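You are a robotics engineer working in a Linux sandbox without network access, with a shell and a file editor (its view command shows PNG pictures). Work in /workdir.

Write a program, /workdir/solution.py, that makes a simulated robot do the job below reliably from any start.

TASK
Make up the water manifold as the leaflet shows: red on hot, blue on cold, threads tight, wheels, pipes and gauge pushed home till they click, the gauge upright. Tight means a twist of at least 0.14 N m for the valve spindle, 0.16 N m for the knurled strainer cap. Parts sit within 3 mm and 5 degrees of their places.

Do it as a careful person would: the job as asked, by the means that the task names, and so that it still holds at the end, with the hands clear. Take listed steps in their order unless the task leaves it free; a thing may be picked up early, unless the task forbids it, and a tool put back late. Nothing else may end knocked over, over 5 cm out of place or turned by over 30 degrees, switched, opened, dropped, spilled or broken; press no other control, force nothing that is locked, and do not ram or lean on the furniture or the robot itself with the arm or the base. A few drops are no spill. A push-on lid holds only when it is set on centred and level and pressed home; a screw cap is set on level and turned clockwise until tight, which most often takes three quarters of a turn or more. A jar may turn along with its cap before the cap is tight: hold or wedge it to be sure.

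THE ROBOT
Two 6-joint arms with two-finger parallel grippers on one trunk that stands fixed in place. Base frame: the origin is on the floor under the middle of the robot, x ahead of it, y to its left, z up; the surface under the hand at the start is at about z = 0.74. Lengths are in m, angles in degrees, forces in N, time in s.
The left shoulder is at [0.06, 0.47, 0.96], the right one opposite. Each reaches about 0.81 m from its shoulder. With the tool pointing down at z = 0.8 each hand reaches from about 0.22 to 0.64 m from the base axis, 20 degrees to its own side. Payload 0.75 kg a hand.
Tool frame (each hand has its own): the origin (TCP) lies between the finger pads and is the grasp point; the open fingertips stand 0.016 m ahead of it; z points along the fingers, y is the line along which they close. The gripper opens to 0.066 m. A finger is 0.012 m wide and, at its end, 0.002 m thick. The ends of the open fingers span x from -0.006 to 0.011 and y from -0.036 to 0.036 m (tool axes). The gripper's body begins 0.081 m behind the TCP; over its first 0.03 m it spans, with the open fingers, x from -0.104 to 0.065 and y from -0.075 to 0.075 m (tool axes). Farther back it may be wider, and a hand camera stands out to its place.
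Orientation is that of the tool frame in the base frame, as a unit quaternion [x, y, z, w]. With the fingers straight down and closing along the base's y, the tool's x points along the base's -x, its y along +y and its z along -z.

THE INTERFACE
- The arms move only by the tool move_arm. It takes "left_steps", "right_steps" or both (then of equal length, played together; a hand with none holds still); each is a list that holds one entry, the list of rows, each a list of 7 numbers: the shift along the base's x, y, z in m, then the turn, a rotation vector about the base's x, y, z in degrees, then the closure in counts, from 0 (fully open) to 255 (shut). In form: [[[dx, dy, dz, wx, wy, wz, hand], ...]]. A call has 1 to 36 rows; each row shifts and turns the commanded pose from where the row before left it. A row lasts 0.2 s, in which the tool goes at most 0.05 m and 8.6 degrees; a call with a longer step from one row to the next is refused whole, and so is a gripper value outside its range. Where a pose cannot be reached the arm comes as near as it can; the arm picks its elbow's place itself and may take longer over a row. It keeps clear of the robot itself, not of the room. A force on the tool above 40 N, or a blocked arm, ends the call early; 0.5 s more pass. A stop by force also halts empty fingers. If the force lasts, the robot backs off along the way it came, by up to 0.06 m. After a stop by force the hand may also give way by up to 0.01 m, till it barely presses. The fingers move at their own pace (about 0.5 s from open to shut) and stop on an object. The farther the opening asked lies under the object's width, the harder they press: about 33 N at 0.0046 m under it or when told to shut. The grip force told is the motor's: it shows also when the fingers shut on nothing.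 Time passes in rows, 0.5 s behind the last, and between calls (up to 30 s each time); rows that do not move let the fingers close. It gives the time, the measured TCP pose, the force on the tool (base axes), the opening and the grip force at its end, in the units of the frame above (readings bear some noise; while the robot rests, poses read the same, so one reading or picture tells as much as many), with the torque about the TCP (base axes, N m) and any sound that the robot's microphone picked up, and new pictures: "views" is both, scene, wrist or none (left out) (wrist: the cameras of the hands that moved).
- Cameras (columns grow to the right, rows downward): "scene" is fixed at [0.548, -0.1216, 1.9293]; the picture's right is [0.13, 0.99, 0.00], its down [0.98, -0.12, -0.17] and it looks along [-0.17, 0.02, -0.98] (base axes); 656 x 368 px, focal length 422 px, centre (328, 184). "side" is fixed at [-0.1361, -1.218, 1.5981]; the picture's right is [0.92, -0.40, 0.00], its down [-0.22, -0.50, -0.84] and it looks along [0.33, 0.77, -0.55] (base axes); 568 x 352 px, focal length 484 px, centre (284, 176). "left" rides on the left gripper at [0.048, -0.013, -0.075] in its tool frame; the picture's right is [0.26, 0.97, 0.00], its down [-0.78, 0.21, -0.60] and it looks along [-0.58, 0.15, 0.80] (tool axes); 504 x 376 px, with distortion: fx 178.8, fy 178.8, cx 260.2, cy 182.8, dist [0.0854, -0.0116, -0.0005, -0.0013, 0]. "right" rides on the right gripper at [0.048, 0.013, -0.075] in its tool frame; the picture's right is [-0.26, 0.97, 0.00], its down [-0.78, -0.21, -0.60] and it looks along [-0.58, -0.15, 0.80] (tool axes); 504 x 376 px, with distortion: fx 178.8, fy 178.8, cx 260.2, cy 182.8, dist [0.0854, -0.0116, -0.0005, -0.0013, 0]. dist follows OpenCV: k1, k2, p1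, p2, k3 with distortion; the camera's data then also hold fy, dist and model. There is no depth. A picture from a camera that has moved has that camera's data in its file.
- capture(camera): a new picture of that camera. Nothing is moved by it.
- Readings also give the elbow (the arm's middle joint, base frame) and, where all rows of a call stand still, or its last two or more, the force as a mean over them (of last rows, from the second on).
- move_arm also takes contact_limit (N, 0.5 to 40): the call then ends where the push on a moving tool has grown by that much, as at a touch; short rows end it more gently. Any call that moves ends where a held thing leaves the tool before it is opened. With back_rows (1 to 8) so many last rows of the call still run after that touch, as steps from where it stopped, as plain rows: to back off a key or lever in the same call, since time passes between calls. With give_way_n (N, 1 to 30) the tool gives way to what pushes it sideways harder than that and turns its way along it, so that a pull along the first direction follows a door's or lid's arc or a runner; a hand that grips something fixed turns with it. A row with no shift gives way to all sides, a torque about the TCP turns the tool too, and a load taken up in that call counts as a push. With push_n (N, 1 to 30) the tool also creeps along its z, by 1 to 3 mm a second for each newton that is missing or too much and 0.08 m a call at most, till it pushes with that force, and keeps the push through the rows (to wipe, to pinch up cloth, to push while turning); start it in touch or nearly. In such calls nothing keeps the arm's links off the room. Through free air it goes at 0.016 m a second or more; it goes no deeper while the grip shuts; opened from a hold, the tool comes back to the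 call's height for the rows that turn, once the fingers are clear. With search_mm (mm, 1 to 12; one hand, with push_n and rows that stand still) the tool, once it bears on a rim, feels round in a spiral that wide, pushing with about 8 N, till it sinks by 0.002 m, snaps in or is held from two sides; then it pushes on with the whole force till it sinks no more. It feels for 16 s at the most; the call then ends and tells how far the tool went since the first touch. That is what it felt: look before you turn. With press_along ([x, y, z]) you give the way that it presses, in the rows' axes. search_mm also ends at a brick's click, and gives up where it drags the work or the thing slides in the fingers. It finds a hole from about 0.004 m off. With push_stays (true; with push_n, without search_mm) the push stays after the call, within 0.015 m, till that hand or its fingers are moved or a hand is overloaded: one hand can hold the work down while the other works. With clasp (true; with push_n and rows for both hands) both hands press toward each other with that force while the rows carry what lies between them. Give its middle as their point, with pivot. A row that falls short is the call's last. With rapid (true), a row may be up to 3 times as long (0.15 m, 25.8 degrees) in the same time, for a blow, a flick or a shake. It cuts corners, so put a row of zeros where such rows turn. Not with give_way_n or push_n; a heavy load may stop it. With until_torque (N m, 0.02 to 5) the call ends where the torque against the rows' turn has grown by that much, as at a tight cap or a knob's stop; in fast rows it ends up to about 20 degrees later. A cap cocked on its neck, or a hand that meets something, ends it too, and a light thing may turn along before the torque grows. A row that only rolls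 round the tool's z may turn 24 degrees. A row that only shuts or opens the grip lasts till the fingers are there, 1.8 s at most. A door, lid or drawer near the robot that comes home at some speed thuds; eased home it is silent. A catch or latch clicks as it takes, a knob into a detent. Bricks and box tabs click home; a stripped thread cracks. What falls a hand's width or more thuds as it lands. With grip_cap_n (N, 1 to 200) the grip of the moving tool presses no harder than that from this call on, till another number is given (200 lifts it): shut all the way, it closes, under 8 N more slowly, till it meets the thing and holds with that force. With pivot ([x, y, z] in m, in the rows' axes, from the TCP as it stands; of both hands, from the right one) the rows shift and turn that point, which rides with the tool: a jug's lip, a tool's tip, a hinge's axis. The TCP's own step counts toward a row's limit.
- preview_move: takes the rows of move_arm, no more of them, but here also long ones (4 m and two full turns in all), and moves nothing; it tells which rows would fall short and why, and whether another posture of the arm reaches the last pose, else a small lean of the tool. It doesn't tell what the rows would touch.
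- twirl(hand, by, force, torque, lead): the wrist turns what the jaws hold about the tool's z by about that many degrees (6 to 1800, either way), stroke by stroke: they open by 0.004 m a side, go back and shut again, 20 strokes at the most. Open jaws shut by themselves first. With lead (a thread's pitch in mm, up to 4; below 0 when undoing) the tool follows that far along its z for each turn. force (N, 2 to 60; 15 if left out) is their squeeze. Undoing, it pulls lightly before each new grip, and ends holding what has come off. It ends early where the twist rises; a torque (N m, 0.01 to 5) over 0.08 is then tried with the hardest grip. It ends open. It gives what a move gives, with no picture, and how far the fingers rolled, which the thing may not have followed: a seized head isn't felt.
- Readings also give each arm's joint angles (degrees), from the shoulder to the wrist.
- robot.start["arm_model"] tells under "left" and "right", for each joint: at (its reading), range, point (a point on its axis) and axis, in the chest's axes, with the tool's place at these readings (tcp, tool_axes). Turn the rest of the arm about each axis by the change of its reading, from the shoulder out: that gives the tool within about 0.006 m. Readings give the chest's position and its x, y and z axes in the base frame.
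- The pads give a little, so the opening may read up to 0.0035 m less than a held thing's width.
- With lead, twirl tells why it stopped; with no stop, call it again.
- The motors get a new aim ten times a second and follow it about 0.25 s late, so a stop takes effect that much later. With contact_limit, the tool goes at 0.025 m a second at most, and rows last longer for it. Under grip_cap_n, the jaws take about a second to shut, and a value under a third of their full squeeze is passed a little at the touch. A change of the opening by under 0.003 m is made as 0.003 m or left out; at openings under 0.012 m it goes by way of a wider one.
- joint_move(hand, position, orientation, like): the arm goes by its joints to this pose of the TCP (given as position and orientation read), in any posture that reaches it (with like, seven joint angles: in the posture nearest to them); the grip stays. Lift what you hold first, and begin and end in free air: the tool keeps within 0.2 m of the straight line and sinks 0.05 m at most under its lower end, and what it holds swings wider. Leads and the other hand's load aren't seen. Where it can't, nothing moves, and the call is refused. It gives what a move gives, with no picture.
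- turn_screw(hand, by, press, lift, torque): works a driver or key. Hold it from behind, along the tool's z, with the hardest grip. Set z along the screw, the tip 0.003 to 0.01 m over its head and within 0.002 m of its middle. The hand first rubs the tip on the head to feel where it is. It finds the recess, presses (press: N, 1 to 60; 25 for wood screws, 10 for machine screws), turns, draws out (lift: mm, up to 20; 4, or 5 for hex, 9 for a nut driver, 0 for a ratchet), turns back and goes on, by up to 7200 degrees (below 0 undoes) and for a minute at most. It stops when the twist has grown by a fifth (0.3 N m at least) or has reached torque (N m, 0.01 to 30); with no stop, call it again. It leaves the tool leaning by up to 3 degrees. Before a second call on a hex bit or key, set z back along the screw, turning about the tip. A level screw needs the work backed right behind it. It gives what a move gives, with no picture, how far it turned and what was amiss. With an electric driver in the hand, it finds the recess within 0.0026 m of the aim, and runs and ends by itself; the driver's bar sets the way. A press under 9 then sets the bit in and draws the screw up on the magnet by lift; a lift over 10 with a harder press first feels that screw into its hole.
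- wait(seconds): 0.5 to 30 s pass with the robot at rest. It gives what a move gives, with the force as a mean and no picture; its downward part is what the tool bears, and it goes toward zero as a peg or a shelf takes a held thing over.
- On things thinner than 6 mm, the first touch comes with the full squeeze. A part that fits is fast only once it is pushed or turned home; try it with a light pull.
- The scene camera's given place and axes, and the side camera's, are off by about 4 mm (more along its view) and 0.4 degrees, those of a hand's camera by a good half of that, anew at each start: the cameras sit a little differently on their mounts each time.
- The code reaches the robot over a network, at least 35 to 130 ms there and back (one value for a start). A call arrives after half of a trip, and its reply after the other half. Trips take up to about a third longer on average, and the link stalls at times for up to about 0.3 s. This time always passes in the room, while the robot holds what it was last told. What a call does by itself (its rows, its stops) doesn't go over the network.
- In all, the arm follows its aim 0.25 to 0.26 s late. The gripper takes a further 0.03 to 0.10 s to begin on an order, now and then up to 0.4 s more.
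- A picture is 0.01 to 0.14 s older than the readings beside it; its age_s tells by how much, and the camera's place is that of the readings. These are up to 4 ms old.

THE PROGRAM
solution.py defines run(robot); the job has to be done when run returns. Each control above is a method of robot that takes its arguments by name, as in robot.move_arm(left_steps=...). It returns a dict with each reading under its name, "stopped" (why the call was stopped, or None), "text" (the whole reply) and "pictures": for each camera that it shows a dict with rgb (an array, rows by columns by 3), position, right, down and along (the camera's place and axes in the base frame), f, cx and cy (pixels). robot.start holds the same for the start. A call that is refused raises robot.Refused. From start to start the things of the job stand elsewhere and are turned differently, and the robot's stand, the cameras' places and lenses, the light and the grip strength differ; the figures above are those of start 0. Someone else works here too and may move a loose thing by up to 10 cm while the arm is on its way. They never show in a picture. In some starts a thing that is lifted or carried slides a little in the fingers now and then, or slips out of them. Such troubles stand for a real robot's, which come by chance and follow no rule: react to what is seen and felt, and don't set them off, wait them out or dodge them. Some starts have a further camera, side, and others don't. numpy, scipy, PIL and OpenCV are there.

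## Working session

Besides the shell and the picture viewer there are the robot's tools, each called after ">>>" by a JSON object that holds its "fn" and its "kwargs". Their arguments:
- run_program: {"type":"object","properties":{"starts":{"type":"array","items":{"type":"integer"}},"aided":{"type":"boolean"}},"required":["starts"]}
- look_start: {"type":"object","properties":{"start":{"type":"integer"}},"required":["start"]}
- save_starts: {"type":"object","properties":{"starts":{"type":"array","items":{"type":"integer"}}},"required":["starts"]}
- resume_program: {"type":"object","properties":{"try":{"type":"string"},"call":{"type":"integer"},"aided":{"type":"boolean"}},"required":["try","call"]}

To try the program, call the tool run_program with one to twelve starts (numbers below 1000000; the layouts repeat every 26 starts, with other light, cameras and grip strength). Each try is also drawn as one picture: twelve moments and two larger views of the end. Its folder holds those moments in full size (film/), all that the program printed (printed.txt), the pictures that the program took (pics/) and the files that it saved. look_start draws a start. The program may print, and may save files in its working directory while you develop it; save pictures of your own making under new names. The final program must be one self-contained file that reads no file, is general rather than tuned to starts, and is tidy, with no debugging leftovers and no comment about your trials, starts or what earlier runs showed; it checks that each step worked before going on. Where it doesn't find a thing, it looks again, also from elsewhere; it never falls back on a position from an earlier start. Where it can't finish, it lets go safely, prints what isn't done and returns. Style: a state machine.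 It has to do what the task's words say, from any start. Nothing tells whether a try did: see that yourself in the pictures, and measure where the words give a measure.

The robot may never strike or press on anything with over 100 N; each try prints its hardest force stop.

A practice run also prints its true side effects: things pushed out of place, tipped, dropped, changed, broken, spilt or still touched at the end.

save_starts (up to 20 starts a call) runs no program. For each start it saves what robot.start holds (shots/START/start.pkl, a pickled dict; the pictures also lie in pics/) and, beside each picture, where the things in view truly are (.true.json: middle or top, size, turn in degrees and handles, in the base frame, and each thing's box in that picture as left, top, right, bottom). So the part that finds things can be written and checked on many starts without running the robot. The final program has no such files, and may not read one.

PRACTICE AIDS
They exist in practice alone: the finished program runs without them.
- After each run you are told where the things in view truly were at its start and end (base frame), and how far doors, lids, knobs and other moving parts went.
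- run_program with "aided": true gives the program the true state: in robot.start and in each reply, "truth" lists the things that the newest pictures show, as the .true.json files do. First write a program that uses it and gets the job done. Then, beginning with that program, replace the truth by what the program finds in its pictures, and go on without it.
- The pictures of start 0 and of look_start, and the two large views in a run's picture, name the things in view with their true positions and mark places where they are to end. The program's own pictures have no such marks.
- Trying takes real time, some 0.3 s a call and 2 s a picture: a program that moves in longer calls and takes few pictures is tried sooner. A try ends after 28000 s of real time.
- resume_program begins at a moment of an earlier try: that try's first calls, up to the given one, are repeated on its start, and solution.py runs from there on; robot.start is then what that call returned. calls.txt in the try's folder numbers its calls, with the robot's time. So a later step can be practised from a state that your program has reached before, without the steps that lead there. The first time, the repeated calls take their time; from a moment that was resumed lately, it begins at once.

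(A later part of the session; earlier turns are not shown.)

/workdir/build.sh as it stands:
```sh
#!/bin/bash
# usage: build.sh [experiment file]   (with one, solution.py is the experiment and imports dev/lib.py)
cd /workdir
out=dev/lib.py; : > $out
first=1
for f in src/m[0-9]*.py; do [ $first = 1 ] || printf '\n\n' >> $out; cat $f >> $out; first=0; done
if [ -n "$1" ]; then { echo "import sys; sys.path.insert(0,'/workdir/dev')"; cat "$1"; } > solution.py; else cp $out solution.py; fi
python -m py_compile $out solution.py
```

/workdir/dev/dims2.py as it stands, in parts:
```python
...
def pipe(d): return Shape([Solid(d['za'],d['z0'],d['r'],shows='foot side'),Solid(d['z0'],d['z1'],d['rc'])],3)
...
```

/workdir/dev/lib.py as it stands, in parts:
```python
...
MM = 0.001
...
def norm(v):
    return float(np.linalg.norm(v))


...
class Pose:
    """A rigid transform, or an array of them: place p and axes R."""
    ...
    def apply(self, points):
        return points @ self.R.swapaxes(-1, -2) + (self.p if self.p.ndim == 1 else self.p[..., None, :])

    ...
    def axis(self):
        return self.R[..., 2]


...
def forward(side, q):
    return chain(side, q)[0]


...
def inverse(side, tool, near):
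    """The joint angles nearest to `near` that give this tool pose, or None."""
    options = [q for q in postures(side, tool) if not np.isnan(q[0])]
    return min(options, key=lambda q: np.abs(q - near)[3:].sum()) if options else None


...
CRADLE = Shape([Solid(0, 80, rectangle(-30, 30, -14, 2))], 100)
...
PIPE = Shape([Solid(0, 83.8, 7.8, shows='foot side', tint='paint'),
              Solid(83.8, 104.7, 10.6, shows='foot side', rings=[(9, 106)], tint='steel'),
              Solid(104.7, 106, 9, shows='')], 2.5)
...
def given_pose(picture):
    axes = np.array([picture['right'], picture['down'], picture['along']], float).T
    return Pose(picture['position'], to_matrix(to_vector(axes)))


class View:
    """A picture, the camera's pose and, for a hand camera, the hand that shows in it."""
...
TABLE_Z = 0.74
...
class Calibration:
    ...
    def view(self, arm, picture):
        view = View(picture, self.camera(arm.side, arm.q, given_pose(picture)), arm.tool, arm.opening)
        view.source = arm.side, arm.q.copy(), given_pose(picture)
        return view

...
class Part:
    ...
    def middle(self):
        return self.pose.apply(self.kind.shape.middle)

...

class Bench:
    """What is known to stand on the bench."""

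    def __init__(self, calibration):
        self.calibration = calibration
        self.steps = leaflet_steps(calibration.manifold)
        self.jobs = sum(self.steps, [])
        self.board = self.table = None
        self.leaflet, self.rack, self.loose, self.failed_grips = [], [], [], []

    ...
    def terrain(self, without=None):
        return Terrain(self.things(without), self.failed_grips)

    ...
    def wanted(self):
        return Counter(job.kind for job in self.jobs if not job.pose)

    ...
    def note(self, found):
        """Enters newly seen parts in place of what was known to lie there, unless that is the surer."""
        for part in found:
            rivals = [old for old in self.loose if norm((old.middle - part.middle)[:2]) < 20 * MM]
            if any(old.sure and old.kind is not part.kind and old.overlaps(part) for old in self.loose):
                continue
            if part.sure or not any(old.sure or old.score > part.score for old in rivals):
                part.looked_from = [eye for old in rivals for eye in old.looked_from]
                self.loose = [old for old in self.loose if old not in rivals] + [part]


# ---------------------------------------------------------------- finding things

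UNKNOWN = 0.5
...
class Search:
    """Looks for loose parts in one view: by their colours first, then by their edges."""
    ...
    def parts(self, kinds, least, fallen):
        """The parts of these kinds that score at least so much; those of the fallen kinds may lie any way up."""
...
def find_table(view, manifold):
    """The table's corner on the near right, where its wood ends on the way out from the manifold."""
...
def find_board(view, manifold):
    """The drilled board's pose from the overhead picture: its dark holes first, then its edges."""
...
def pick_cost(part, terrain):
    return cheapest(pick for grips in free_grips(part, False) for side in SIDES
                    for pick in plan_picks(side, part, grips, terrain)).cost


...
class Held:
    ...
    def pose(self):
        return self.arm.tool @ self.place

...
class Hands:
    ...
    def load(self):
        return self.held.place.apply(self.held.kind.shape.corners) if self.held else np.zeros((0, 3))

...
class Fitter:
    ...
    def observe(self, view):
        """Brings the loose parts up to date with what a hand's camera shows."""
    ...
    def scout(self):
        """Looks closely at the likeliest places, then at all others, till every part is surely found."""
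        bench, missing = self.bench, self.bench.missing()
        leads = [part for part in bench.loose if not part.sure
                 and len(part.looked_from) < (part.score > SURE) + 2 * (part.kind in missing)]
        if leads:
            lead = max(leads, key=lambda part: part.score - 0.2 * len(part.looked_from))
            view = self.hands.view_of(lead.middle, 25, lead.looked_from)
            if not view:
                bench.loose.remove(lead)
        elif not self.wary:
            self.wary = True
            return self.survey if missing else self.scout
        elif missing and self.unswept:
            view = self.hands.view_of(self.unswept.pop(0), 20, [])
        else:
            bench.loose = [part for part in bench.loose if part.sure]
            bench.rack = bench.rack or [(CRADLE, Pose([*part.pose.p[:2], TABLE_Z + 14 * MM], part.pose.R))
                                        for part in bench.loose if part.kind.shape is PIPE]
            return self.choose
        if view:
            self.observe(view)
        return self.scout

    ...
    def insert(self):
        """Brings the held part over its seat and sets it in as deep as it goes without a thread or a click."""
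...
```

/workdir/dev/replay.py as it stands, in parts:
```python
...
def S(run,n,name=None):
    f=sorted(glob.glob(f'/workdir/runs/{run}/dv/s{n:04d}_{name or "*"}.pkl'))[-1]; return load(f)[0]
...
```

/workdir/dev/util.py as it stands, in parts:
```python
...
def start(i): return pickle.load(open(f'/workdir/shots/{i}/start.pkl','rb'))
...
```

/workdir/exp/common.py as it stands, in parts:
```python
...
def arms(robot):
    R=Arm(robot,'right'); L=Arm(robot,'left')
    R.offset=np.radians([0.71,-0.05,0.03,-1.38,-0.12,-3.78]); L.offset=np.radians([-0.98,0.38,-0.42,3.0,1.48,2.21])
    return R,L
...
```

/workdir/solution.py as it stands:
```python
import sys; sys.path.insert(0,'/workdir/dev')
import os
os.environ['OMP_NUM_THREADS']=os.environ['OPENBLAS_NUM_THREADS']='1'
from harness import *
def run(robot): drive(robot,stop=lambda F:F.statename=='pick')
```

```bash
cd /workdir && cat > dev/plain.py <<'EOF'
"""Rebuilds views from the saved pictures of a plain run, with the calibration of a harness run on the same start."""
from replay import *
import json
def pic(run,name):
    d=json.load(open(f'/workdir/runs/{run}/pics/{name}.json')); d['rgb']=cv2.imread(f'/workdir/runs/{run}/pics/{name}.png')[...,::-1].copy(); return d
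class Fake: pass
def rebuild(F,run,name,opening=MAX_OPENING):
    p=pic(run,name); side=name.split('_')[1]; cal=F.bench.calibration
    if side=='scene': return View(p,F.hands.scene_error@given_pose(p))
    (_,q,given),_,_=next(s for s in cal.sightings if s[0][0]==side)
    tool=given_pose(p)@(forward(side,q).inv()@given).inv()
    a=Fake(); a.side=side; a.q=inverse(side,tool,np.zeros(6)); a.opening=opening; a.tool=forward(side,a.q+F.hands.arms[side].offset)
    return cal.view(a,p)
EOF
cat > t.py <<'EOF'
import sys
sys.path.insert(0,'dev')
from plain import *
F=S('039_start1010',33,'survey'); b=F.bench
np.set_printoptions(precision=3)
run='038_start1010'
v=rebuild(F,run,'045_scene'); b.table=find_table(v,b.manifold); b.board=find_board(v,b.manifold)
b.note(Search(v,b).parts(b.wanted(),.15,()))
def show(t):
    print(t,*['%s %s ax%s %.2f%s |'%(p.kind.name[:3],p.middle,p.pose.axis.round(2),p.score,'*'*p.sure) for p in b.loose if p.kind.shape is PIPE and abs(p.middle[1]-.237)<.03])
show('scene')
for n in '048_right 052_left 054_left 058_left 062_left 066_left 070_left 074_right 076_right 080_left 082_left'.split():
    F.observe(rebuild(F,run,n)); show(n)
EOF
OMP_NUM_THREADS=1 python t.py
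```

```text
scene blu [0.391 0.238 0.752] ax[-1.    0.01  0.  ] 0.76 |
048_right blu [0.391 0.238 0.752] ax[-1.    0.01  0.  ] 0.76 |
052_left blu [0.391 0.238 0.752] ax[-1.    0.01  0.  ] 0.76 |
054_left blu [0.393 0.239 0.752] ax[-1. -0. -0.] 0.78* |
058_left blu [0.378 0.236 0.752] ax[-1.  0. -0.] 0.70* |
062_left blu [0.378 0.236 0.752] ax[-1.  0. -0.] 0.70* |
066_left blu [0.378 0.236 0.752] ax[-1.  0. -0.] 0.70* |
070_left blu [0.378 0.236 0.752] ax[-1.  0. -0.] 0.70* |
074_right blu [0.378 0.236 0.752] ax[-1.  0. -0.] 0.70* |
076_right blu [0.378 0.236 0.752] ax[-1.  0. -0.] 0.70* |
080_left blu [0.378 0.236 0.752] ax[-1.  0. -0.] 0.70* |
082_left blu [0.378 0.236 0.752] ax[-1.  0. -0.] 0.70* |
```

```bash
cd /workdir && cat >> t.py <<'EOF'
import copy
b.loose=[p for p in b.loose if p.sure]
b.rack=[(CRADLE, Pose([*part.pose.p[:2], TABLE_Z + 14 * MM], part.pose.R)) for part in b.loose if part.kind.shape is PIPE]
for n in '1217_left 1275_left 1279_left'.split():
    F.observe(rebuild(F,run,n)); show(n)
    print([round(pick_cost(p,b.terrain(p)),1) for p in b.loose if p.kind.shape is PIPE and abs(p.middle[1]-.237)<.03])
EOF
OMP_NUM_THREADS=1 python t.py | tail -6
cat > t2.py <<'EOF'
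import sys
sys.path.insert(0,'dev'); from ed import *
sub(M9,'''            bench.rack = bench.rack or [(CRADLE, Pose([*part.pose.p[:2], TABLE_Z + 14 * MM], part.pose.R))
                                        for part in bench.loose if part.kind.shape is PIPE]
''','''            bench.rack = bench.rack or [cradle_under(part) for part in bench.loose if part.kind.shape is PIPE]
''')
sub(M5,'''class Bench:
''','''def cradle_under(pipe):
    """The piece of the rack that a pipe lies in."""
    return CRADLE, Pose([*pipe.pose.p[:2], TABLE_Z + 14 * MM], pipe.pose.R)


class Bench:
''')
sub(M5,'''        """Enters newly seen parts in place of what was known to lie there, unless that is the surer."""
''','''        """Enters newly seen parts in place of what was known to lie there, unless that is the surer.

        The rack is known only by its pipes, so its pieces move with what is learnt of them.
        """
''')
sub(M5,'''                self.loose = [old for old in self.loose if old not in rivals] + [part]
''','''                self.loose = [old for old in self.loose if old not in rivals] + [part]
            if part.sure and part.kind.shape is PIPE:
                self.rack = [cradle_under(part) if norm(pose.apply(PIPE.middle) - part.middle) < 22 * MM
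                             else (shape, pose) for shape, pose in self.rack]
''')
EOF
python t2.py && ./build.sh && OMP_NUM_THREADS=1 python t.py | tail -6
```

```text
1217_left blu [0.394 0.242 0.753] ax[-1. -0.  0.] 0.59* |
[inf]
1275_left blu [0.391 0.237 0.754] ax[-1.    0.01  0.01] 0.79* |
[inf]
1279_left blu [0.39  0.237 0.753] ax[-1.    0.    0.01] 0.78* |
[inf]
1217_left blu [0.394 0.242 0.753] ax[-1. -0.  0.] 0.59* |
[0.9]
1275_left blu [0.391 0.237 0.754] ax[-1.    0.01  0.01] 0.79* |
[0.7]
1279_left blu [0.39  0.237 0.753] ax[-1.    0.    0.01] 0.78* |
[0.7]
```

```bash
cd /workdir && rm -rf /tmp/src_v8 && cp -r src /tmp/src_v8 && ./build.sh && cp solution.py /tmp/solution_v8.py && awk 'length>120{print FILENAME": "FNR}' solution.py; head -3 solution.py
```

```text
"""Makes up the water manifold: spindles, wheels, strainer, cap, gauge and pipes, in the leaflet's order."""

from collections import Counter
```

>>> {"fn": "run_program", "kwargs": {"starts": [1012,1013,1014,1015,1016,1017,1018,1019,1020,1021,1022,1023]}}

```text
start 1012: the program ran to its end; ended at 1838 s after 1351 calls; force stops 0; side effects: none; picture: runs/040_start1012/film.png
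truly, at the start (base frame, m): mesh strainer middle [0.412, -0.467, 0.787], turned -88.0 degrees; valve spindle middle [0.301, -0.137, 0.752], turned 50.0 degrees; red handwheel middle [0.576, 0.443, 0.751], turned 150.0 degrees; red pipe tail middle [0.387, 0.237, 0.754], turned -90.0 degrees; valve spindle middle [0.428, -0.029, 0.752], turned -127.0 degrees; red handwheel middle [0.629, -0.055, 0.751], turned 78.0 degrees; red pipe tail middle [0.387, 0.331, 0.754], turned -90.0 degrees; valve spindle middle [0.477, -0.21, 0.752], turned -28.0 degrees; blue handwheel middle [0.369, 0.063, 0.751], turned -73.0 degrees; blue pipe tail middle [0.387, 0.187, 0.754], turned -90.0 degrees; valve spindle middle [0.404, -0.187, 0.752], turned 9.0 degrees; blue handwheel middle [0.683, 0.178, 0.751], turned 64.0 degrees; blue pipe tail middle [0.387, 0.285, 0.754], turned -90.0 degrees; knurled strainer cap middle [0.485, -0.454, 0.773], turned -86.0 degrees; pressure gauge middle [0.452, -0.577, 0.763], turned -145.0 degrees
truly, at the end (base frame, m): mesh strainer middle [0.564, -0.24, 0.817], turned 17.0 degrees; valve spindle middle [0.565, -0.04, 0.828], turned 109.0 degrees; red handwheel middle [0.565, 0.04, 0.849], turned 14.0 degrees; red pipe tail middle [0.484, 0.105, 0.785], turned -90.0 degrees; valve spindle middle [0.565, 0.04, 0.828], turned 92.0 degrees; red handwheel middle [0.565, 0.105, 0.849], turned -154.0 degrees; red pipe tail middle [0.484, 0.04, 0.785], turned -90.0 degrees; valve spindle middle [0.565, 0.105, 0.828], turned 32.0 degrees; blue handwheel middle [0.565, -0.04, 0.849], turned -44.0 degrees; blue pipe tail middle [0.484, -0.04, 0.785], turned -90.0 degrees; valve spindle middle [0.565, -0.105, 0.828], turned 93.0 degrees; blue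 handwheel middle [0.565, -0.105, 0.849], turned -29.0 degrees; blue pipe tail middle [0.484, -0.105, 0.785], turned -90.0 degrees; knurled strainer cap middle [0.565, -0.24, 0.843], turned 168.0 degrees; pressure gauge middle [0.565, -0.172, 0.827], turned -90.0 degrees; folded orange t-shirt middle [0.495, 0.738, 0.769], turned -89.0 degrees
spindle 3: done
spindle 2: done
spindle 4: done
spindle 1: done
blue wheel 3: done
red wheel 2: done
blue wheel 4: done
red wheel 1: done
strainer: done
strainer cap: done
gauge: done
blue pipe 3: done
red pipe 2: done
blue pipe 4: done
red pipe 1: done
The manifold is made up.

start 1013: the program ran to its end; ended at 1909 s after 1392 calls; force stops 0; side effects: none; picture: runs/040_start1013/film.png
truly, at the start (base frame, m): mesh strainer middle [0.421, -0.401, 0.787], turned -109.0 degrees; valve spindle middle [0.309, -0.368, 0.752], turned -165.0 degrees; red handwheel middle [0.586, 0.316, 0.751], turned -124.0 degrees; red pipe tail middle [0.387, 0.287, 0.754], turned -90.0 degrees; valve spindle middle [0.438, -0.101, 0.752], turned -138.0 degrees; red handwheel middle [0.579, 0.471, 0.751], turned 169.0 degrees; red pipe tail middle [0.387, 0.381, 0.754], turned -90.0 degrees; valve spindle middle [0.636, -0.128, 0.752], turned 120.0 degrees; blue handwheel middle [0.427, 0.122, 0.751], turned -16.0 degrees; blue pipe tail middle [0.387, 0.237, 0.754], turned -90.0 degrees; valve spindle middle [0.475, -0.185, 0.752], turned 115.0 degrees; blue handwheel middle [0.516, 0.259, 0.751], turned -105.0 degrees; blue pipe tail middle [0.387, 0.335, 0.754], turned -90.0 degrees; knurled strainer cap middle [0.488, -0.418, 0.773], turned -79.0 degrees; pressure gauge middle [0.644, -0.054, 0.763],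 turned -9.0 degrees
truly, at the end (base frame, m): mesh strainer middle [0.564, -0.19, 0.817], turned -3.0 degrees; valve spindle middle [0.565, 0.09, 0.828], turned -1.0 degrees; red handwheel middle [0.565, 0.155, 0.849], turned 165.0 degrees; red pipe tail middle [0.484, 0.09, 0.785], turned -90.0 degrees; valve spindle middle [0.565, 0.01, 0.828], turned 105.0 degrees; red handwheel middle [0.565, 0.09, 0.849], turned 152.0 degrees; red pipe tail middle [0.484, 0.155, 0.785], turned -90.0 degrees; valve spindle middle [0.565, 0.155, 0.828], turned 1.0 degrees; blue handwheel middle [0.565, 0.01, 0.849], turned -44.0 degrees; blue pipe tail middle [0.484, 0.01, 0.785], turned -90.0 degrees; valve spindle middle [0.565, -0.055, 0.828], turned 93.0 degrees; blue handwheel middle [0.565, -0.055, 0.849], turned -90.0 degrees; blue pipe tail middle [0.484, -0.055, 0.785], turned -90.0 degrees; knurled strainer cap middle [0.565, -0.19, 0.843], turned -107.0 degrees; pressure gauge middle [0.565, -0.122, 0.827], turned -90.0 degrees
insert: a pose is out of the reach of the right arm
spindle 3: done
spindle 4: done
spindle 2: done
spindle 1: done
blue wheel 3: done
blue wheel 4: done
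red wheel 2: done
red wheel 1: done
strainer: done
strainer cap: done
gauge: done
blue pipe 3: done
blue pipe 4: done
red pipe 2: done
red pipe 1: done
The manifold is made up.

start 1014: the program ran to its end; ended at 1655 s after 1208 calls; force stops 0; side effects: none; picture: runs/040_start1014/film.png
truly, at the start (base frame, m): mesh strainer middle [0.333, -0.505, 0.787], turned -75.0 degrees; valve spindle middle [0.388, -0.592, 0.752], turned -112.0 degrees; red handwheel middle [0.399, 0.068, 0.751], turned 72.0 degrees; red pipe tail middle [0.337, 0.187, 0.754], turned -90.0 degrees; valve spindle middle [0.333, -0.313, 0.752], turned -141.0 degrees; red handwheel middle [0.605, 0.26, 0.751], turned -49.0 degrees; red pipe tail middle [0.337, 0.281, 0.754], turned -90.0 degrees; valve spindle middle [0.345, -0.228, 0.752], turned 23.0 degrees; blue handwheel middle [0.608, -0.023, 0.751], turned -150.0 degrees; blue pipe tail middle [0.337, 0.137, 0.754], turned -90.0 degrees; valve spindle middle [0.401, -0.144, 0.752], turned 178.0 degrees; blue handwheel middle [0.424, -0.002, 0.751], turned 32.0 degrees; blue pipe tail middle [0.337, 0.235, 0.754], turned -90.0 degrees; knurled strainer cap middle [0.433, -0.487, 0.773], turned -116.0 degrees; pressure gauge middle [0.281, -0.08, 0.763], turned 68.0 degrees
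truly, at the end (base frame, m): red handwheel middle [0.515, 0.055, 0.849], turned 90.0 degrees; red pipe tail middle [0.434, 0.055, 0.785], turned -90.0 degrees; red handwheel middle [0.515, -0.01, 0.849], turned -45.0 degrees; red pipe tail middle [0.434, -0.01, 0.785], turned -90.0 degrees; valve spindle middle [0.515, -0.01, 0.828], turned 102.0 degrees; blue handwheel middle [0.515, -0.09, 0.849], turned -139.0 degrees; blue pipe tail middle [0.434, -0.09, 0.785], turned -90.0 degrees; valve spindle middle [0.515, -0.09, 0.828], turned 94.0 degrees; blue handwheel middle [0.515, -0.155, 0.849], turned 76.0 degrees; blue pipe tail middle [0.434, -0.155, 0.785], turned -90.0 degrees; knurled strainer cap middle [0.515, -0.29, 0.843], turned 42.0 degrees; pressure gauge middle [0.515, -0.222, 0.827], turned -90.0 degrees; folded orange t-shirt middle [0.445, 0.688, 0.769], turned -89.0 degrees; folded orange t-shirt middle [0.441, 0.678, 0.749], turned -91.0 degrees
spindle 2: done
spindle 1: done
spindle 3: done
lay: the right arm stopped (right hand): the held thing left the tool; the commanded pose is now the measured one
spindle 4: done
red wheel 2: done
red wheel 1: done
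blue wheel 3: done
blue wheel 4: done
strainer: done
pick: the fingers did not close on the cap as they should
strainer cap: done
gauge: done
red pipe 2: done
red pipe 1: done
blue pipe 3: done
choose: no blue pipe can be taken
blue pipe 4: done
The manifold is made up.

start 1015: the program ran to its end; ended at 1749 s after 1221 calls; force stops 0; side effects: none; picture: runs/040_start1015/film.png
truly, at the start (base frame, m): mesh strainer middle [0.323, -0.399, 0.787], turned -103.0 degrees; valve spindle middle [0.357, -0.136, 0.752], turned 146.0 degrees; red handwheel middle [0.586, 0.413, 0.751], turned 175.0 degrees; red pipe tail middle [0.337, 0.287, 0.754], turned -90.0 degrees; valve spindle middle [0.42, 0.034, 0.752], turned 56.0 degrees; red handwheel middle [0.619, 0.211, 0.751], turned 167.0 degrees; red pipe tail middle [0.337, 0.381, 0.754], turned -90.0 degrees; valve spindle middle [0.284, -0.073, 0.752], turned 37.0 degrees; blue handwheel middle [0.617, 0.28, 0.751], turned 142.0 degrees; blue pipe tail middle [0.337, 0.237, 0.754], turned -90.0 degrees; valve spindle middle [0.532, -0.273, 0.752], turned 88.0 degrees; blue handwheel middle [0.321, 0.01, 0.751], turned -75.0 degrees; blue pipe tail middle [0.337, 0.335, 0.754], turned -90.0 degrees; knurled strainer cap middle [0.394, -0.427, 0.773], turned -85.0 degrees; pressure gauge middle [0.507, -0.42, 0.763], turned -122.0 degrees
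truly, at the end (base frame, m): mesh strainer middle [0.514, -0.191, 0.817], turned 152.0 degrees; valve spindle middle [0.515, -0.055, 0.828], turned 106.0 degrees; red handwheel middle [0.515, 0.09, 0.849], turned 165.0 degrees; red pipe tail middle [0.434, 0.09, 0.785], turned -90.0 degrees; valve spindle middle [0.515, 0.09, 0.828], turned -14.0 degrees; red handwheel middle [0.515, 0.155, 0.849], turned 135.0 degrees; red pipe tail middle [0.434, 0.155, 0.785], turned -90.0 degrees; valve spindle middle [0.515, 0.01, 0.828], turned 106.0 degrees; blue handwheel middle [0.515, -0.055, 0.849], turned 133.0 degrees; blue pipe tail middle [0.434, 0.01, 0.785], turned -90.0 degrees; valve spindle middle [0.515, 0.155, 0.828], turned -14.0 degrees; blue handwheel middle [0.515, 0.01, 0.849], turned -11.0 degrees; blue pipe tail middle [0.434, -0.055, 0.785], turned -90.0 degrees; knurled strainer cap middle [0.515, -0.19, 0.843], turned 52.0 degrees; pressure gauge middle [0.515, -0.122, 0.827], turned -91.0 degrees; folded orange t-shirt middle [0.445, 0.788, 0.769], turned -89.0 degrees
spindle 3: done
spindle 4: done
spindle 2: done
spindle 1: done
blue wheel 3: done
blue wheel 4: done
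red wheel 2: done
red wheel 1: done
strainer: done
strainer cap: done
gauge: done
blue pipe 3: done
blue pipe 4: done
red pipe 2: done
red pipe 1: done
The manifold is made up.

start 1016: the program ran to its end; ended at 1791 s after 1263 calls; force stops 0; side effects: none; picture: runs/040_start1016/film.png
truly, at the start (base frame, m): mesh strainer middle [0.38, -0.417, 0.787], turned -86.0 degrees; valve spindle middle [0.408, 0.057, 0.752], turned -37.0 degrees; red handwheel middle [0.46, 0.156, 0.751], turned -176.0 degrees; red pipe tail middle [0.387, 0.287, 0.754], turned -90.0 degrees; valve spindle middle [0.595, -0.278, 0.752], turned 136.0 degrees; red handwheel middle [0.504, 0.375, 0.751], turned -64.0 degrees; red pipe tail middle [0.387, 0.381, 0.754], turned -90.0 degrees; valve spindle middle [0.392, -0.114, 0.752], turned 82.0 degrees; blue handwheel middle [0.48, 0.048, 0.751], turned -147.0 degrees; blue pipe tail middle [0.387, 0.237, 0.754], turned -90.0 degrees; valve spindle middle [0.432, -0.051, 0.752], turned -51.0 degrees; blue handwheel middle [0.592, 0.272, 0.751], turned 103.0 degrees; blue pipe tail middle [0.387, 0.335, 0.754], turned -90.0 degrees; knurled strainer cap middle [0.441, -0.418, 0.773], turned -89.0 degrees; pressure gauge middle [0.642, -0.091, 0.763], turned -34.0 degrees
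truly, at the end (base frame, m): mesh strainer middle [0.564, -0.191, 0.817], turned -162.0 degrees; valve spindle middle [0.565, 0.09, 0.828], turned 107.0 degrees; red handwheel middle [0.565, 0.09, 0.849], turned 75.0 degrees; red pipe tail middle [0.484, 0.155, 0.785], turned -90.0 degrees; valve spindle middle [0.565, 0.155, 0.828], turned 16.0 degrees; red handwheel middle [0.565, 0.155, 0.849], turned 105.0 degrees; red pipe tail middle [0.484, 0.09, 0.785], turned -90.0 degrees; valve spindle middle [0.565, -0.055, 0.828], turned 105.0 degrees; blue handwheel middle [0.565, 0.01, 0.849], turned 165.0 degrees; blue pipe tail middle [0.484, 0.01, 0.785], turned -90.0 degrees; valve spindle middle [0.565, 0.01, 0.828], turned 106.0 degrees; blue handwheel middle [0.565, -0.055, 0.849], turned 121.0 degrees; blue pipe tail middle [0.484, -0.055, 0.785], turned -90.0 degrees; knurled strainer cap middle [0.565, -0.19, 0.843], turned 110.0 degrees; pressure gauge middle [0.565, -0.122, 0.827], turned -90.0 degrees
spindle 3: done
spindle 4: done
spindle 2: done
spindle 1: done
blue wheel 3: done
blue wheel 4: done
red wheel 2: done
red wheel 1: done
strainer: done
strainer cap: done
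gauge: done
blue pipe 3: done
blue pipe 4: done
red pipe 2: done
red pipe 1: done
The manifold is made up.

start 1017: the program ran to its end; ended at 1769 s after 1275 calls; force stops 0; side effects: none; picture: runs/040_start1017/film.png
truly, at the start (base frame, m): mesh strainer middle [0.406, -0.393, 0.787], turned -101.0 degrees; valve spindle middle [0.372, -0.213, 0.752], turned -110.0 degrees; red handwheel middle [0.506, 0.39, 0.751], turned -129.0 degrees; red pipe tail middle [0.387, 0.287, 0.754], turned -90.0 degrees; valve spindle middle [0.441, -0.031, 0.752], turned 130.0 degrees; red handwheel middle [0.34, 0.127, 0.751], turned 102.0 degrees; red pipe tail middle [0.387, 0.381, 0.754], turned -90.0 degrees; valve spindle middle [0.682, -0.397, 0.752], turned 98.0 degrees; blue handwheel middle [0.456, 0.101, 0.751], turned -17.0 degrees; blue pipe tail middle [0.387, 0.237, 0.754], turned -90.0 degrees; valve spindle middle [0.536, -0.24, 0.752], turned 64.0 degrees; blue handwheel middle [0.573, 0.286, 0.751], turned 126.0 degrees; blue pipe tail middle [0.387, 0.335, 0.754], turned -90.0 degrees; knurled strainer cap middle [0.479, -0.416, 0.773], turned -64.0 degrees; pressure gauge middle [0.306, -0.316, 0.763], turned 166.0 degrees; leaflet middle [0.742, 0.112, 0.873], turned -93.0 degrees
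truly, at the end (base frame, m): mesh strainer middle [0.564, -0.19, 0.817], turned -24.0 degrees; valve spindle middle [0.565, 0.01, 0.828], turned 149.0 degrees; red handwheel middle [0.565, 0.155, 0.849], turned 45.0 degrees; red pipe tail middle [0.484, 0.155, 0.785], turned -90.0 degrees; valve spindle middle [0.565, -0.055, 0.828], turned 101.0 degrees; red handwheel middle [0.565, 0.09, 0.849], turned -31.0 degrees; red pipe tail middle [0.484, 0.09, 0.785], turned -90.0 degrees; valve spindle middle [0.565, 0.09, 0.828], turned 81.0 degrees; blue handwheel middle [0.565, 0.01, 0.849], turned -90.0 degrees; blue pipe tail middle [0.484, 0.01, 0.785], turned -90.0 degrees; valve spindle middle [0.565, 0.155, 0.828], turned 90.0 degrees; blue handwheel middle [0.565, -0.055, 0.849], turned 89.0 degrees; blue pipe tail middle [0.484, -0.055, 0.785], turned -90.0 degrees; knurled strainer cap middle [0.565, -0.19, 0.843], turned -79.0 degrees; pressure gauge middle [0.565, -0.122, 0.827], turned -91.0 degrees
spindle 3: done
spindle 4: done
spindle 2: done
spindle 1: done
blue wheel 3: done
blue wheel 4: done
red wheel 2: done
red wheel 1: done
strainer: done
strainer cap: done
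gauge: done
blue pipe 3: done
blue pipe 4: done
red pipe 2: done
red pipe 1: done
The manifold is made up.

start 1018: the program ran to its end; ended at 1719 s after 1243 calls; force stops 0; side effects: none; picture: runs/040_start1018/film.png
truly, at the start (base frame, m): mesh strainer middle [0.378, -0.375, 0.787], turned -63.0 degrees; valve spindle middle [0.498, 0.029, 0.752], turned 31.0 degrees; red handwheel middle [0.427, 0.096, 0.751], turned -12.0 degrees; red pipe tail middle [0.387, 0.287, 0.754], turned -90.0 degrees; valve spindle middle [0.383, -0.09, 0.752], turned 5.0 degrees; red handwheel middle [0.486, 0.262, 0.751], turned -155.0 degrees; red pipe tail middle [0.387, 0.381, 0.754], turned -90.0 degrees; valve spindle middle [0.596, -0.237, 0.752], turned 111.0 degrees; blue handwheel middle [0.351, 0.164, 0.751], turned -177.0 degrees; blue pipe tail middle [0.387, 0.237, 0.754], turned -90.0 degrees; valve spindle middle [0.33, -0.103, 0.752], turned -21.0 degrees; blue handwheel middle [0.583, 0.366, 0.751], turned 39.0 degrees; blue pipe tail middle [0.387, 0.335, 0.754], turned -90.0 degrees; knurled strainer cap middle [0.489, -0.366, 0.773], turned -74.0 degrees; pressure gauge middle [0.525, -0.464, 0.763], turned 78.0 degrees
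truly, at the end (base frame, m): mesh strainer middle [0.564, -0.19, 0.817], turned 56.0 degrees; valve spindle middle [0.565, 0.155, 0.828], turned 91.0 degrees; red handwheel middle [0.565, 0.09, 0.849], turned -31.0 degrees; red pipe tail middle [0.484, 0.09, 0.785], turned -90.0 degrees; valve spindle middle [0.565, -0.055, 0.828], turned 94.0 degrees; red handwheel middle [0.565, 0.155, 0.849], turned -46.0 degrees; red pipe tail middle [0.484, 0.155, 0.785], turned -90.0 degrees; valve spindle middle [0.565, 0.09, 0.828], turned 91.0 degrees; blue handwheel middle [0.565, 0.01, 0.849], turned 89.0 degrees; blue pipe tail middle [0.484, 0.01, 0.785], turned -90.0 degrees; valve spindle middle [0.565, 0.01, 0.828], turned 109.0 degrees; blue handwheel middle [0.565, -0.055, 0.849], turned 0.0 degrees; blue pipe tail middle [0.484, -0.055, 0.785], turned -90.0 degrees; knurled strainer cap middle [0.565, -0.19, 0.843], turned -151.0 degrees; pressure gauge middle [0.565, -0.122, 0.827], turned -90.0 degrees
spindle 3: done
spindle 4: done
spindle 2: done
spindle 1: done
blue wheel 3: done
blue wheel 4: done
red wheel 2: done
red wheel 1: done
strainer: done
strainer cap: done
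gauge: done
blue pipe 3: done
blue pipe 4: done
red pipe 2: done
red pipe 1: done
The manifold is made up.

start 1019: the program ran to its end; ended at 1727 s after 1231 calls; force stops 1, the hardest at 40 N; side effects: none; picture: runs/040_start1019/film.png
truly, at the start (base frame, m): mesh strainer middle [0.401, -0.419, 0.787], turned -93.0 degrees; valve spindle middle [0.413, -0.532, 0.752], turned 27.0 degrees; red handwheel middle [0.281, 0.33, 0.751], turned 26.0 degrees; red pipe tail middle [0.387, 0.287, 0.754], turned -90.0 degrees; valve spindle middle [0.454, -0.097, 0.752], turned -155.0 degrees; red handwheel middle [0.423, 0.074, 0.751], turned 148.0 degrees; red pipe tail middle [0.387, 0.381, 0.754], turned -90.0 degrees; valve spindle middle [0.393, -0.169, 0.752], turned -4.0 degrees; blue handwheel middle [0.639, 0.358, 0.751], turned 113.0 degrees; blue pipe tail middle [0.387, 0.237, 0.754], turned -90.0 degrees; valve spindle middle [0.489, -0.188, 0.752], turned 28.0 degrees; blue handwheel middle [0.504, 0.22, 0.751], turned 70.0 degrees; blue pipe tail middle [0.387, 0.335, 0.754], turned -90.0 degrees; knurled strainer cap middle [0.451, -0.408, 0.773], turned -99.0 degrees; pressure gauge middle [0.634, 0.068, 0.763], turned 60.0 degrees
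truly, at the end (base frame, m): mesh strainer middle [0.565, -0.191, 0.817], turned -40.0 degrees; valve spindle middle [0.565, 0.01, 0.828], turned 101.0 degrees; red handwheel middle [0.565, 0.155, 0.849], turned 152.0 degrees; red pipe tail middle [0.484, 0.09, 0.785], turned -90.0 degrees; valve spindle middle [0.565, 0.09, 0.828], turned 90.0 degrees; red handwheel middle [0.565, 0.09, 0.849], turned -178.0 degrees; red pipe tail middle [0.484, 0.155, 0.785], turned -90.0 degrees; valve spindle middle [0.565, -0.055, 0.828], turned 95.0 degrees; blue handwheel middle [0.565, 0.01, 0.849], turned 136.0 degrees; blue pipe tail middle [0.484, 0.01, 0.785], turned -90.0 degrees; valve spindle middle [0.565, 0.155, 0.828], turned 10.0 degrees; blue handwheel middle [0.565, -0.055, 0.849], turned -90.0 degrees; blue pipe tail middle [0.484, -0.055, 0.785], turned -90.0 degrees; knurled strainer cap middle [0.565, -0.19, 0.843], turned 97.0 degrees; pressure gauge middle [0.565, -0.122, 0.827], turned -90.0 degrees
close_in: the spindle is not where it was
close_in: the spindle is not where it was
spindle 3: done
spindle 4: done
spindle 2: done
spindle 1: done
blue wheel 3: done
blue wheel 4: done
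red wheel 2: done
red wheel 1: done
strainer: done
screw: the right arm stopped in row 4 (right hand): the force on the tool passed its limit at 40 N (the readings are from after the stop); the commanded pose is now the measured one
strainer cap: done
gauge: done
blue pipe 3: done
blue pipe 4: done
red pipe 2: done
red pipe 1: done
The manifold is made up.

start 1020: the program ran to its end; ended at 1610 s after 1138 calls; force stops 0; side effects: none; picture: runs/040_start1020/film.png
truly, at the start (base frame, m): mesh strainer middle [0.329, -0.456, 0.787], turned -92.0 degrees; valve spindle middle [0.551, -0.257, 0.755], turned 9.0 degrees; red handwheel middle [0.467, 0.227, 0.751], turned -127.0 degrees; red pipe tail middle [0.337, 0.237, 0.754], turned -90.0 degrees; valve spindle middle [0.364, -0.559, 0.752], turned -8.0 degrees; red handwheel middle [0.649, 0.321, 0.751], turned 138.0 degrees; red pipe tail middle [0.337, 0.331, 0.754], turned -90.0 degrees; valve spindle middle [0.423, -0.166, 0.752], turned 74.0 degrees; blue handwheel middle [0.273, 0.097, 0.751], turned 17.0 degrees; blue pipe tail middle [0.337, 0.187, 0.754], turned -90.0 degrees; valve spindle middle [0.437, -0.082, 0.752], turned 87.0 degrees; blue handwheel middle [0.579, 0.336, 0.751], turned -109.0 degrees; blue pipe tail middle [0.337, 0.285, 0.754], turned -90.0 degrees; knurled strainer cap middle [0.39, -0.474, 0.773], turned -91.0 degrees; pressure gauge middle [0.33, -0.185, 0.763], turned 20.0 degrees; leaflet middle [0.748, -0.052, 0.873], turned -100.0 degrees
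truly, at the end (base frame, m): mesh strainer middle [0.514, -0.24, 0.817], turned -121.0 degrees; valve spindle middle [0.515, -0.105, 0.828], turned 31.0 degrees; red handwheel middle [0.515, 0.04, 0.849], turned -74.0 degrees; red pipe tail middle [0.434, 0.04, 0.785], turned -90.0 degrees; valve spindle middle [0.515, 0.04, 0.828], turned 106.0 degrees; red handwheel middle [0.515, 0.105, 0.849], turned 90.0 degrees; red pipe tail middle [0.434, 0.105, 0.785], turned -90.0 degrees; valve spindle middle [0.515, -0.04, 0.828], turned 74.0 degrees; blue handwheel middle [0.515, -0.04, 0.849], turned -30.0 degrees; blue pipe tail middle [0.434, -0.04, 0.785], turned -90.0 degrees; valve spindle middle [0.515, 0.105, 0.828], turned -16.0 degrees; blue handwheel middle [0.515, -0.105, 0.849], turned 180.0 degrees; blue pipe tail middle [0.434, -0.105, 0.785], turned -90.0 degrees; knurled strainer cap middle [0.515, -0.24, 0.843], turned 134.0 degrees; pressure gauge middle [0.515, -0.172, 0.827], turned -90.0 degrees; folded orange t-shirt middle [0.445, 0.738, 0.769], turned -89.0 degrees
spindle 2: done
spindle 3: done
spindle 1: done
spindle 4: done
red wheel 2: done
blue wheel 3: done
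red wheel 1: done
blue wheel 4: done
strainer: done
strainer cap: done
gauge: done
red pipe 2: done
blue pipe 3: done
red pipe 1: done
blue pipe 4: done
The manifold is made up.

start 1021: the program ran to its end; ended at 1662 s after 1203 calls; force stops 0; side effects: none; picture: runs/040_start1021/film.png
truly, at the start (base frame, m): mesh strainer middle [0.374, -0.401, 0.787], turned -79.0 degrees; valve spindle middle [0.311, -0.156, 0.752], turned -29.0 degrees; red handwheel middle [0.484, 0.02, 0.751], turned 176.0 degrees; red pipe tail middle [0.387, 0.287, 0.754], turned -90.0 degrees; valve spindle middle [0.443, -0.204, 0.752], turned -148.0 degrees; red handwheel middle [0.664, 0.242, 0.751], turned -93.0 degrees; red pipe tail middle [0.387, 0.381, 0.754], turned -90.0 degrees; valve spindle middle [0.48, -0.497, 0.752], turned 143.0 degrees; blue handwheel middle [0.333, 0.098, 0.751], turned 15.0 degrees; blue pipe tail middle [0.387, 0.237, 0.754], turned -90.0 degrees; valve spindle middle [0.274, -0.291, 0.752], turned -96.0 degrees; blue handwheel middle [0.483, 0.452, 0.751], turned 72.0 degrees; blue pipe tail middle [0.387, 0.335, 0.754], turned -90.0 degrees; knurled strainer cap middle [0.427, -0.42, 0.773], turned -108.0 degrees; pressure gauge middle [0.409, -0.092, 0.763], turned -84.0 degrees
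truly, at the end (base frame, m): mesh strainer middle [0.564, -0.19, 0.817], turned 116.0 degrees; valve spindle middle [0.565, 0.09, 0.828], turned 88.0 degrees; red handwheel middle [0.565, 0.09, 0.849], turned 121.0 degrees; red pipe tail middle [0.484, 0.09, 0.785], turned -90.0 degrees; valve spindle middle [0.565, 0.01, 0.828], turned 96.0 degrees; red handwheel middle [0.565, 0.155, 0.849], turned -120.0 degrees; red pipe tail middle [0.484, 0.155, 0.785], turned -90.0 degrees; valve spindle middle [0.565, -0.055, 0.828], turned 104.0 degrees; blue handwheel middle [0.565, -0.055, 0.849], turned -15.0 degrees; blue pipe tail middle [0.484, 0.01, 0.785], turned -90.0 degrees; valve spindle middle [0.565, 0.155, 0.828], turned 2.0 degrees; blue handwheel middle [0.565, 0.01, 0.849], turned 135.0 degrees; blue pipe tail middle [0.484, -0.055, 0.785], turned -90.0 degrees; knurled strainer cap middle [0.565, -0.19, 0.843], turned -79.0 degrees; pressure gauge middle [0.565, -0.122, 0.827], turned -90.0 degrees
spindle 3: done
spindle 4: done
spindle 2: done
spindle 1: done
blue wheel 3: done
blue wheel 4: done
red wheel 2: done
red wheel 1: done
strainer: done
strainer cap: done
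gauge: done
blue pipe 3: done
blue pipe 4: done
red pipe 2: done
red pipe 1: done
The manifold is made up.

start 1022: the program ran to its end; ended at 1706 s after 1268 calls; force stops 0; side effects: none; picture: runs/040_start1022/film.png
truly, at the start (base frame, m): mesh strainer middle [0.328, -0.311, 0.787], turned -124.0 degrees; valve spindle middle [0.331, -0.444, 0.752], turned 6.0 degrees; red handwheel middle [0.271, 0.212, 0.751], turned 128.0 degrees; red pipe tail middle [0.337, 0.387, 0.754], turned -90.0 degrees; valve spindle middle [0.307, -0.006, 0.752], turned -69.0 degrees; red handwheel middle [0.567, 0.4, 0.751], turned 13.0 degrees; red pipe tail middle [0.337, 0.481, 0.754], turned -90.0 degrees; valve spindle middle [0.296, -0.379, 0.752], turned 76.0 degrees; blue handwheel middle [0.486, 0.391, 0.751], turned 19.0 degrees; blue pipe tail middle [0.337, 0.337, 0.754], turned -90.0 degrees; valve spindle middle [0.421, -0.042, 0.752], turned -108.0 degrees; blue handwheel middle [0.614, 0.461, 0.751], turned -178.0 degrees; blue pipe tail middle [0.337, 0.435, 0.754], turned -90.0 degrees; knurled strainer cap middle [0.43, -0.292, 0.773], turned -118.0 degrees; pressure gauge middle [0.5, -0.15, 0.763], turned 23.0 degrees
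truly, at the end (base frame, m): mesh strainer middle [0.514, -0.09, 0.817], turned -4.0 degrees; valve spindle middle [0.515, 0.255, 0.828], turned 105.0 degrees; red handwheel middle [0.515, 0.255, 0.849], turned -135.0 degrees; red pipe tail middle [0.434, 0.19, 0.785], turned -90.0 degrees; red handwheel middle [0.515, 0.19, 0.849], turned 120.0 degrees; red pipe tail middle [0.434, 0.255, 0.785], turned -90.0 degrees; valve spindle middle [0.515, 0.19, 0.828], turned -14.0 degrees; blue handwheel middle [0.515, 0.11, 0.849], turned 90.0 degrees; blue pipe tail middle [0.434, 0.045, 0.785], turned -90.0 degrees; valve spindle middle [0.515, 0.045, 0.828], turned 93.0 degrees; blue handwheel middle [0.515, 0.045, 0.849], turned 166.0 degrees; blue pipe tail middle [0.434, 0.11, 0.785], turned -90.0 degrees; knurled strainer cap middle [0.515, -0.09, 0.843], turned -179.0 degrees; pressure gauge middle [0.515, -0.022, 0.827], turned -91.0 degrees
screw: the fingers did not close on the spindle as they should
inspect: the spindle 4 is not in its seat
spindle 4: done
spindle 3: done
spindle 2: done
spindle 1: done
blue wheel 4: done
blue wheel 3: done
red wheel 2: done
red wheel 1: done
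strainer: done
strainer cap: done
gauge: done
blue pipe 4: done
blue pipe 3: done
red pipe 2: done
red pipe 1: done
The manifold is made up.

start 1023: the program ran to its end; ended at 1494 s after 1092 calls; force stops 0; side effects: none; picture: runs/040_start1023/film.png
truly, at the start (base frame, m): mesh strainer middle [0.363, -0.31, 0.787], turned -110.0 degrees; valve spindle middle [0.631, -0.143, 0.752], turned 109.0 degrees; red handwheel middle [0.601, 0.514, 0.751], turned 83.0 degrees; red pipe tail middle [0.337, 0.387, 0.754], turned -90.0 degrees; valve spindle middle [0.294, -0.069, 0.752], turned 109.0 degrees; red handwheel middle [0.446, 0.389, 0.751], turned -86.0 degrees; red pipe tail middle [0.337, 0.481, 0.754], turned -90.0 degrees; valve spindle middle [0.382, -0.099, 0.752], turned -163.0 degrees; blue handwheel middle [0.356, 0.133, 0.751], turned 11.0 degrees; blue pipe tail middle [0.337, 0.337, 0.754], turned -90.0 degrees; valve spindle middle [0.498, -0.415, 0.752], turned -17.0 degrees; blue handwheel middle [0.434, 0.247, 0.751], turned 110.0 degrees; blue pipe tail middle [0.337, 0.435, 0.754], turned -90.0 degrees; knurled strainer cap middle [0.438, -0.311, 0.773], turned -82.0 degrees; pressure gauge middle [0.38, -0.002, 0.763], turned 132.0 degrees
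truly, at the end (base frame, m): mesh strainer middle [0.515, -0.089, 0.817], turned -137.0 degrees; valve spindle middle [0.515, 0.255, 0.828], turned 14.0 degrees; red handwheel middle [0.515, 0.19, 0.849], turned -16.0 degrees; red pipe tail middle [0.434, 0.19, 0.785], turned -90.0 degrees; valve spindle middle [0.515, 0.19, 0.828], turned -18.0 degrees; red handwheel middle [0.515, 0.255, 0.849], turned -30.0 degrees; red pipe tail middle [0.434, 0.255, 0.785], turned -90.0 degrees; valve spindle middle [0.515, 0.11, 0.828], turned 46.0 degrees; blue handwheel middle [0.515, 0.045, 0.849], turned -59.0 degrees; blue pipe tail middle [0.434, 0.045, 0.785], turned -90.0 degrees; valve spindle middle [0.515, 0.045, 0.828], turned 137.0 degrees; blue handwheel middle [0.515, 0.11, 0.849], turned 16.0 degrees; blue pipe tail middle [0.434, 0.11, 0.785], turned -90.0 degrees; knurled strainer cap middle [0.515, -0.09, 0.843], turned 82.0 degrees; pressure gauge middle [0.515, -0.022, 0.827], turned -91.0 degrees
spindle 4: done
spindle 3: done
close_in: the spindle is not where it was
spindle 2: done
spindle 1: done
blue wheel 4: done
blue wheel 3: done
red wheel 2: done
red wheel 1: done
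strainer: done
strainer cap: done
gauge: done
blue pipe 4: done
blue pipe 3: done
red pipe 2: done
red pipe 1: done
The manifold is made up.
```

```bash
cd /workdir && cmp solution.py runs/040_start1023/solution.py && echo same && ls runs/040_start1014/pics | grep png | sort -n | tr '\n' ' ' | tr ' ' '\n' | awk -F_ '$1>880' | tr '\n' ' '; echo; grep -n "" runs/040_start1019/calls.txt | sed -n '1,3p'; ls runs/040_start1014/film
```

```text
same
882_right.png 884_right.png 886_right.png 891_right.png 904_right.png 907_right.png 909_right.png 914_right.png 916_right.png 918_right.png 920_right.png 930_right.png 936_right.png 939_right.png 941_right.png 949_scene.png 952_right.png 955_right.png 957_right.png 962_right.png 965_right.png 967_right.png 969_right.png 977_right.png 983_right.png 1050_right.png 1052_right.png 1054_right.png 1056_right.png 1061_right.png 1064_right.png 1066_right.png 1068_right.png 1075_right.png 1087_right.png 1091_left.png 1093_left.png 1098_left.png 1101_left.png 1104_left.png 1106_left.png 1115_left.png 1125_left.png 1128_left.png 1130_left.png 1135_left.png 1137_left.png 1139_left.png 1141_left.png 1148_left.png 1160_left.png 1163_left.png 1165_left.png 1170_left.png 1174_left.png 1176_left.png 1178_left.png 1186_left.png 1196_left.png 1198_scene.png 1200_left.png 1203_left.png 1205_left.png 1214_left.png 1216_left.png 1226_left.png 1230_right.png 1232_right.png 1239_right.png 1243_right.png 1245_right.png 1247_right.png 1257_right.png 1267_right.png 
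1:1 1.7 s joint_move
2:2 4.0 s joint_move
3:3 4.0 s capture
00_0s.png
01_55s.png
02_112s.png
03_165s.png
04_265s.png
05_406s.png
06_623s.png
07_815s.png
08_988s.png
09_1155s.png
10_1408s.png
11_1655s.png
```

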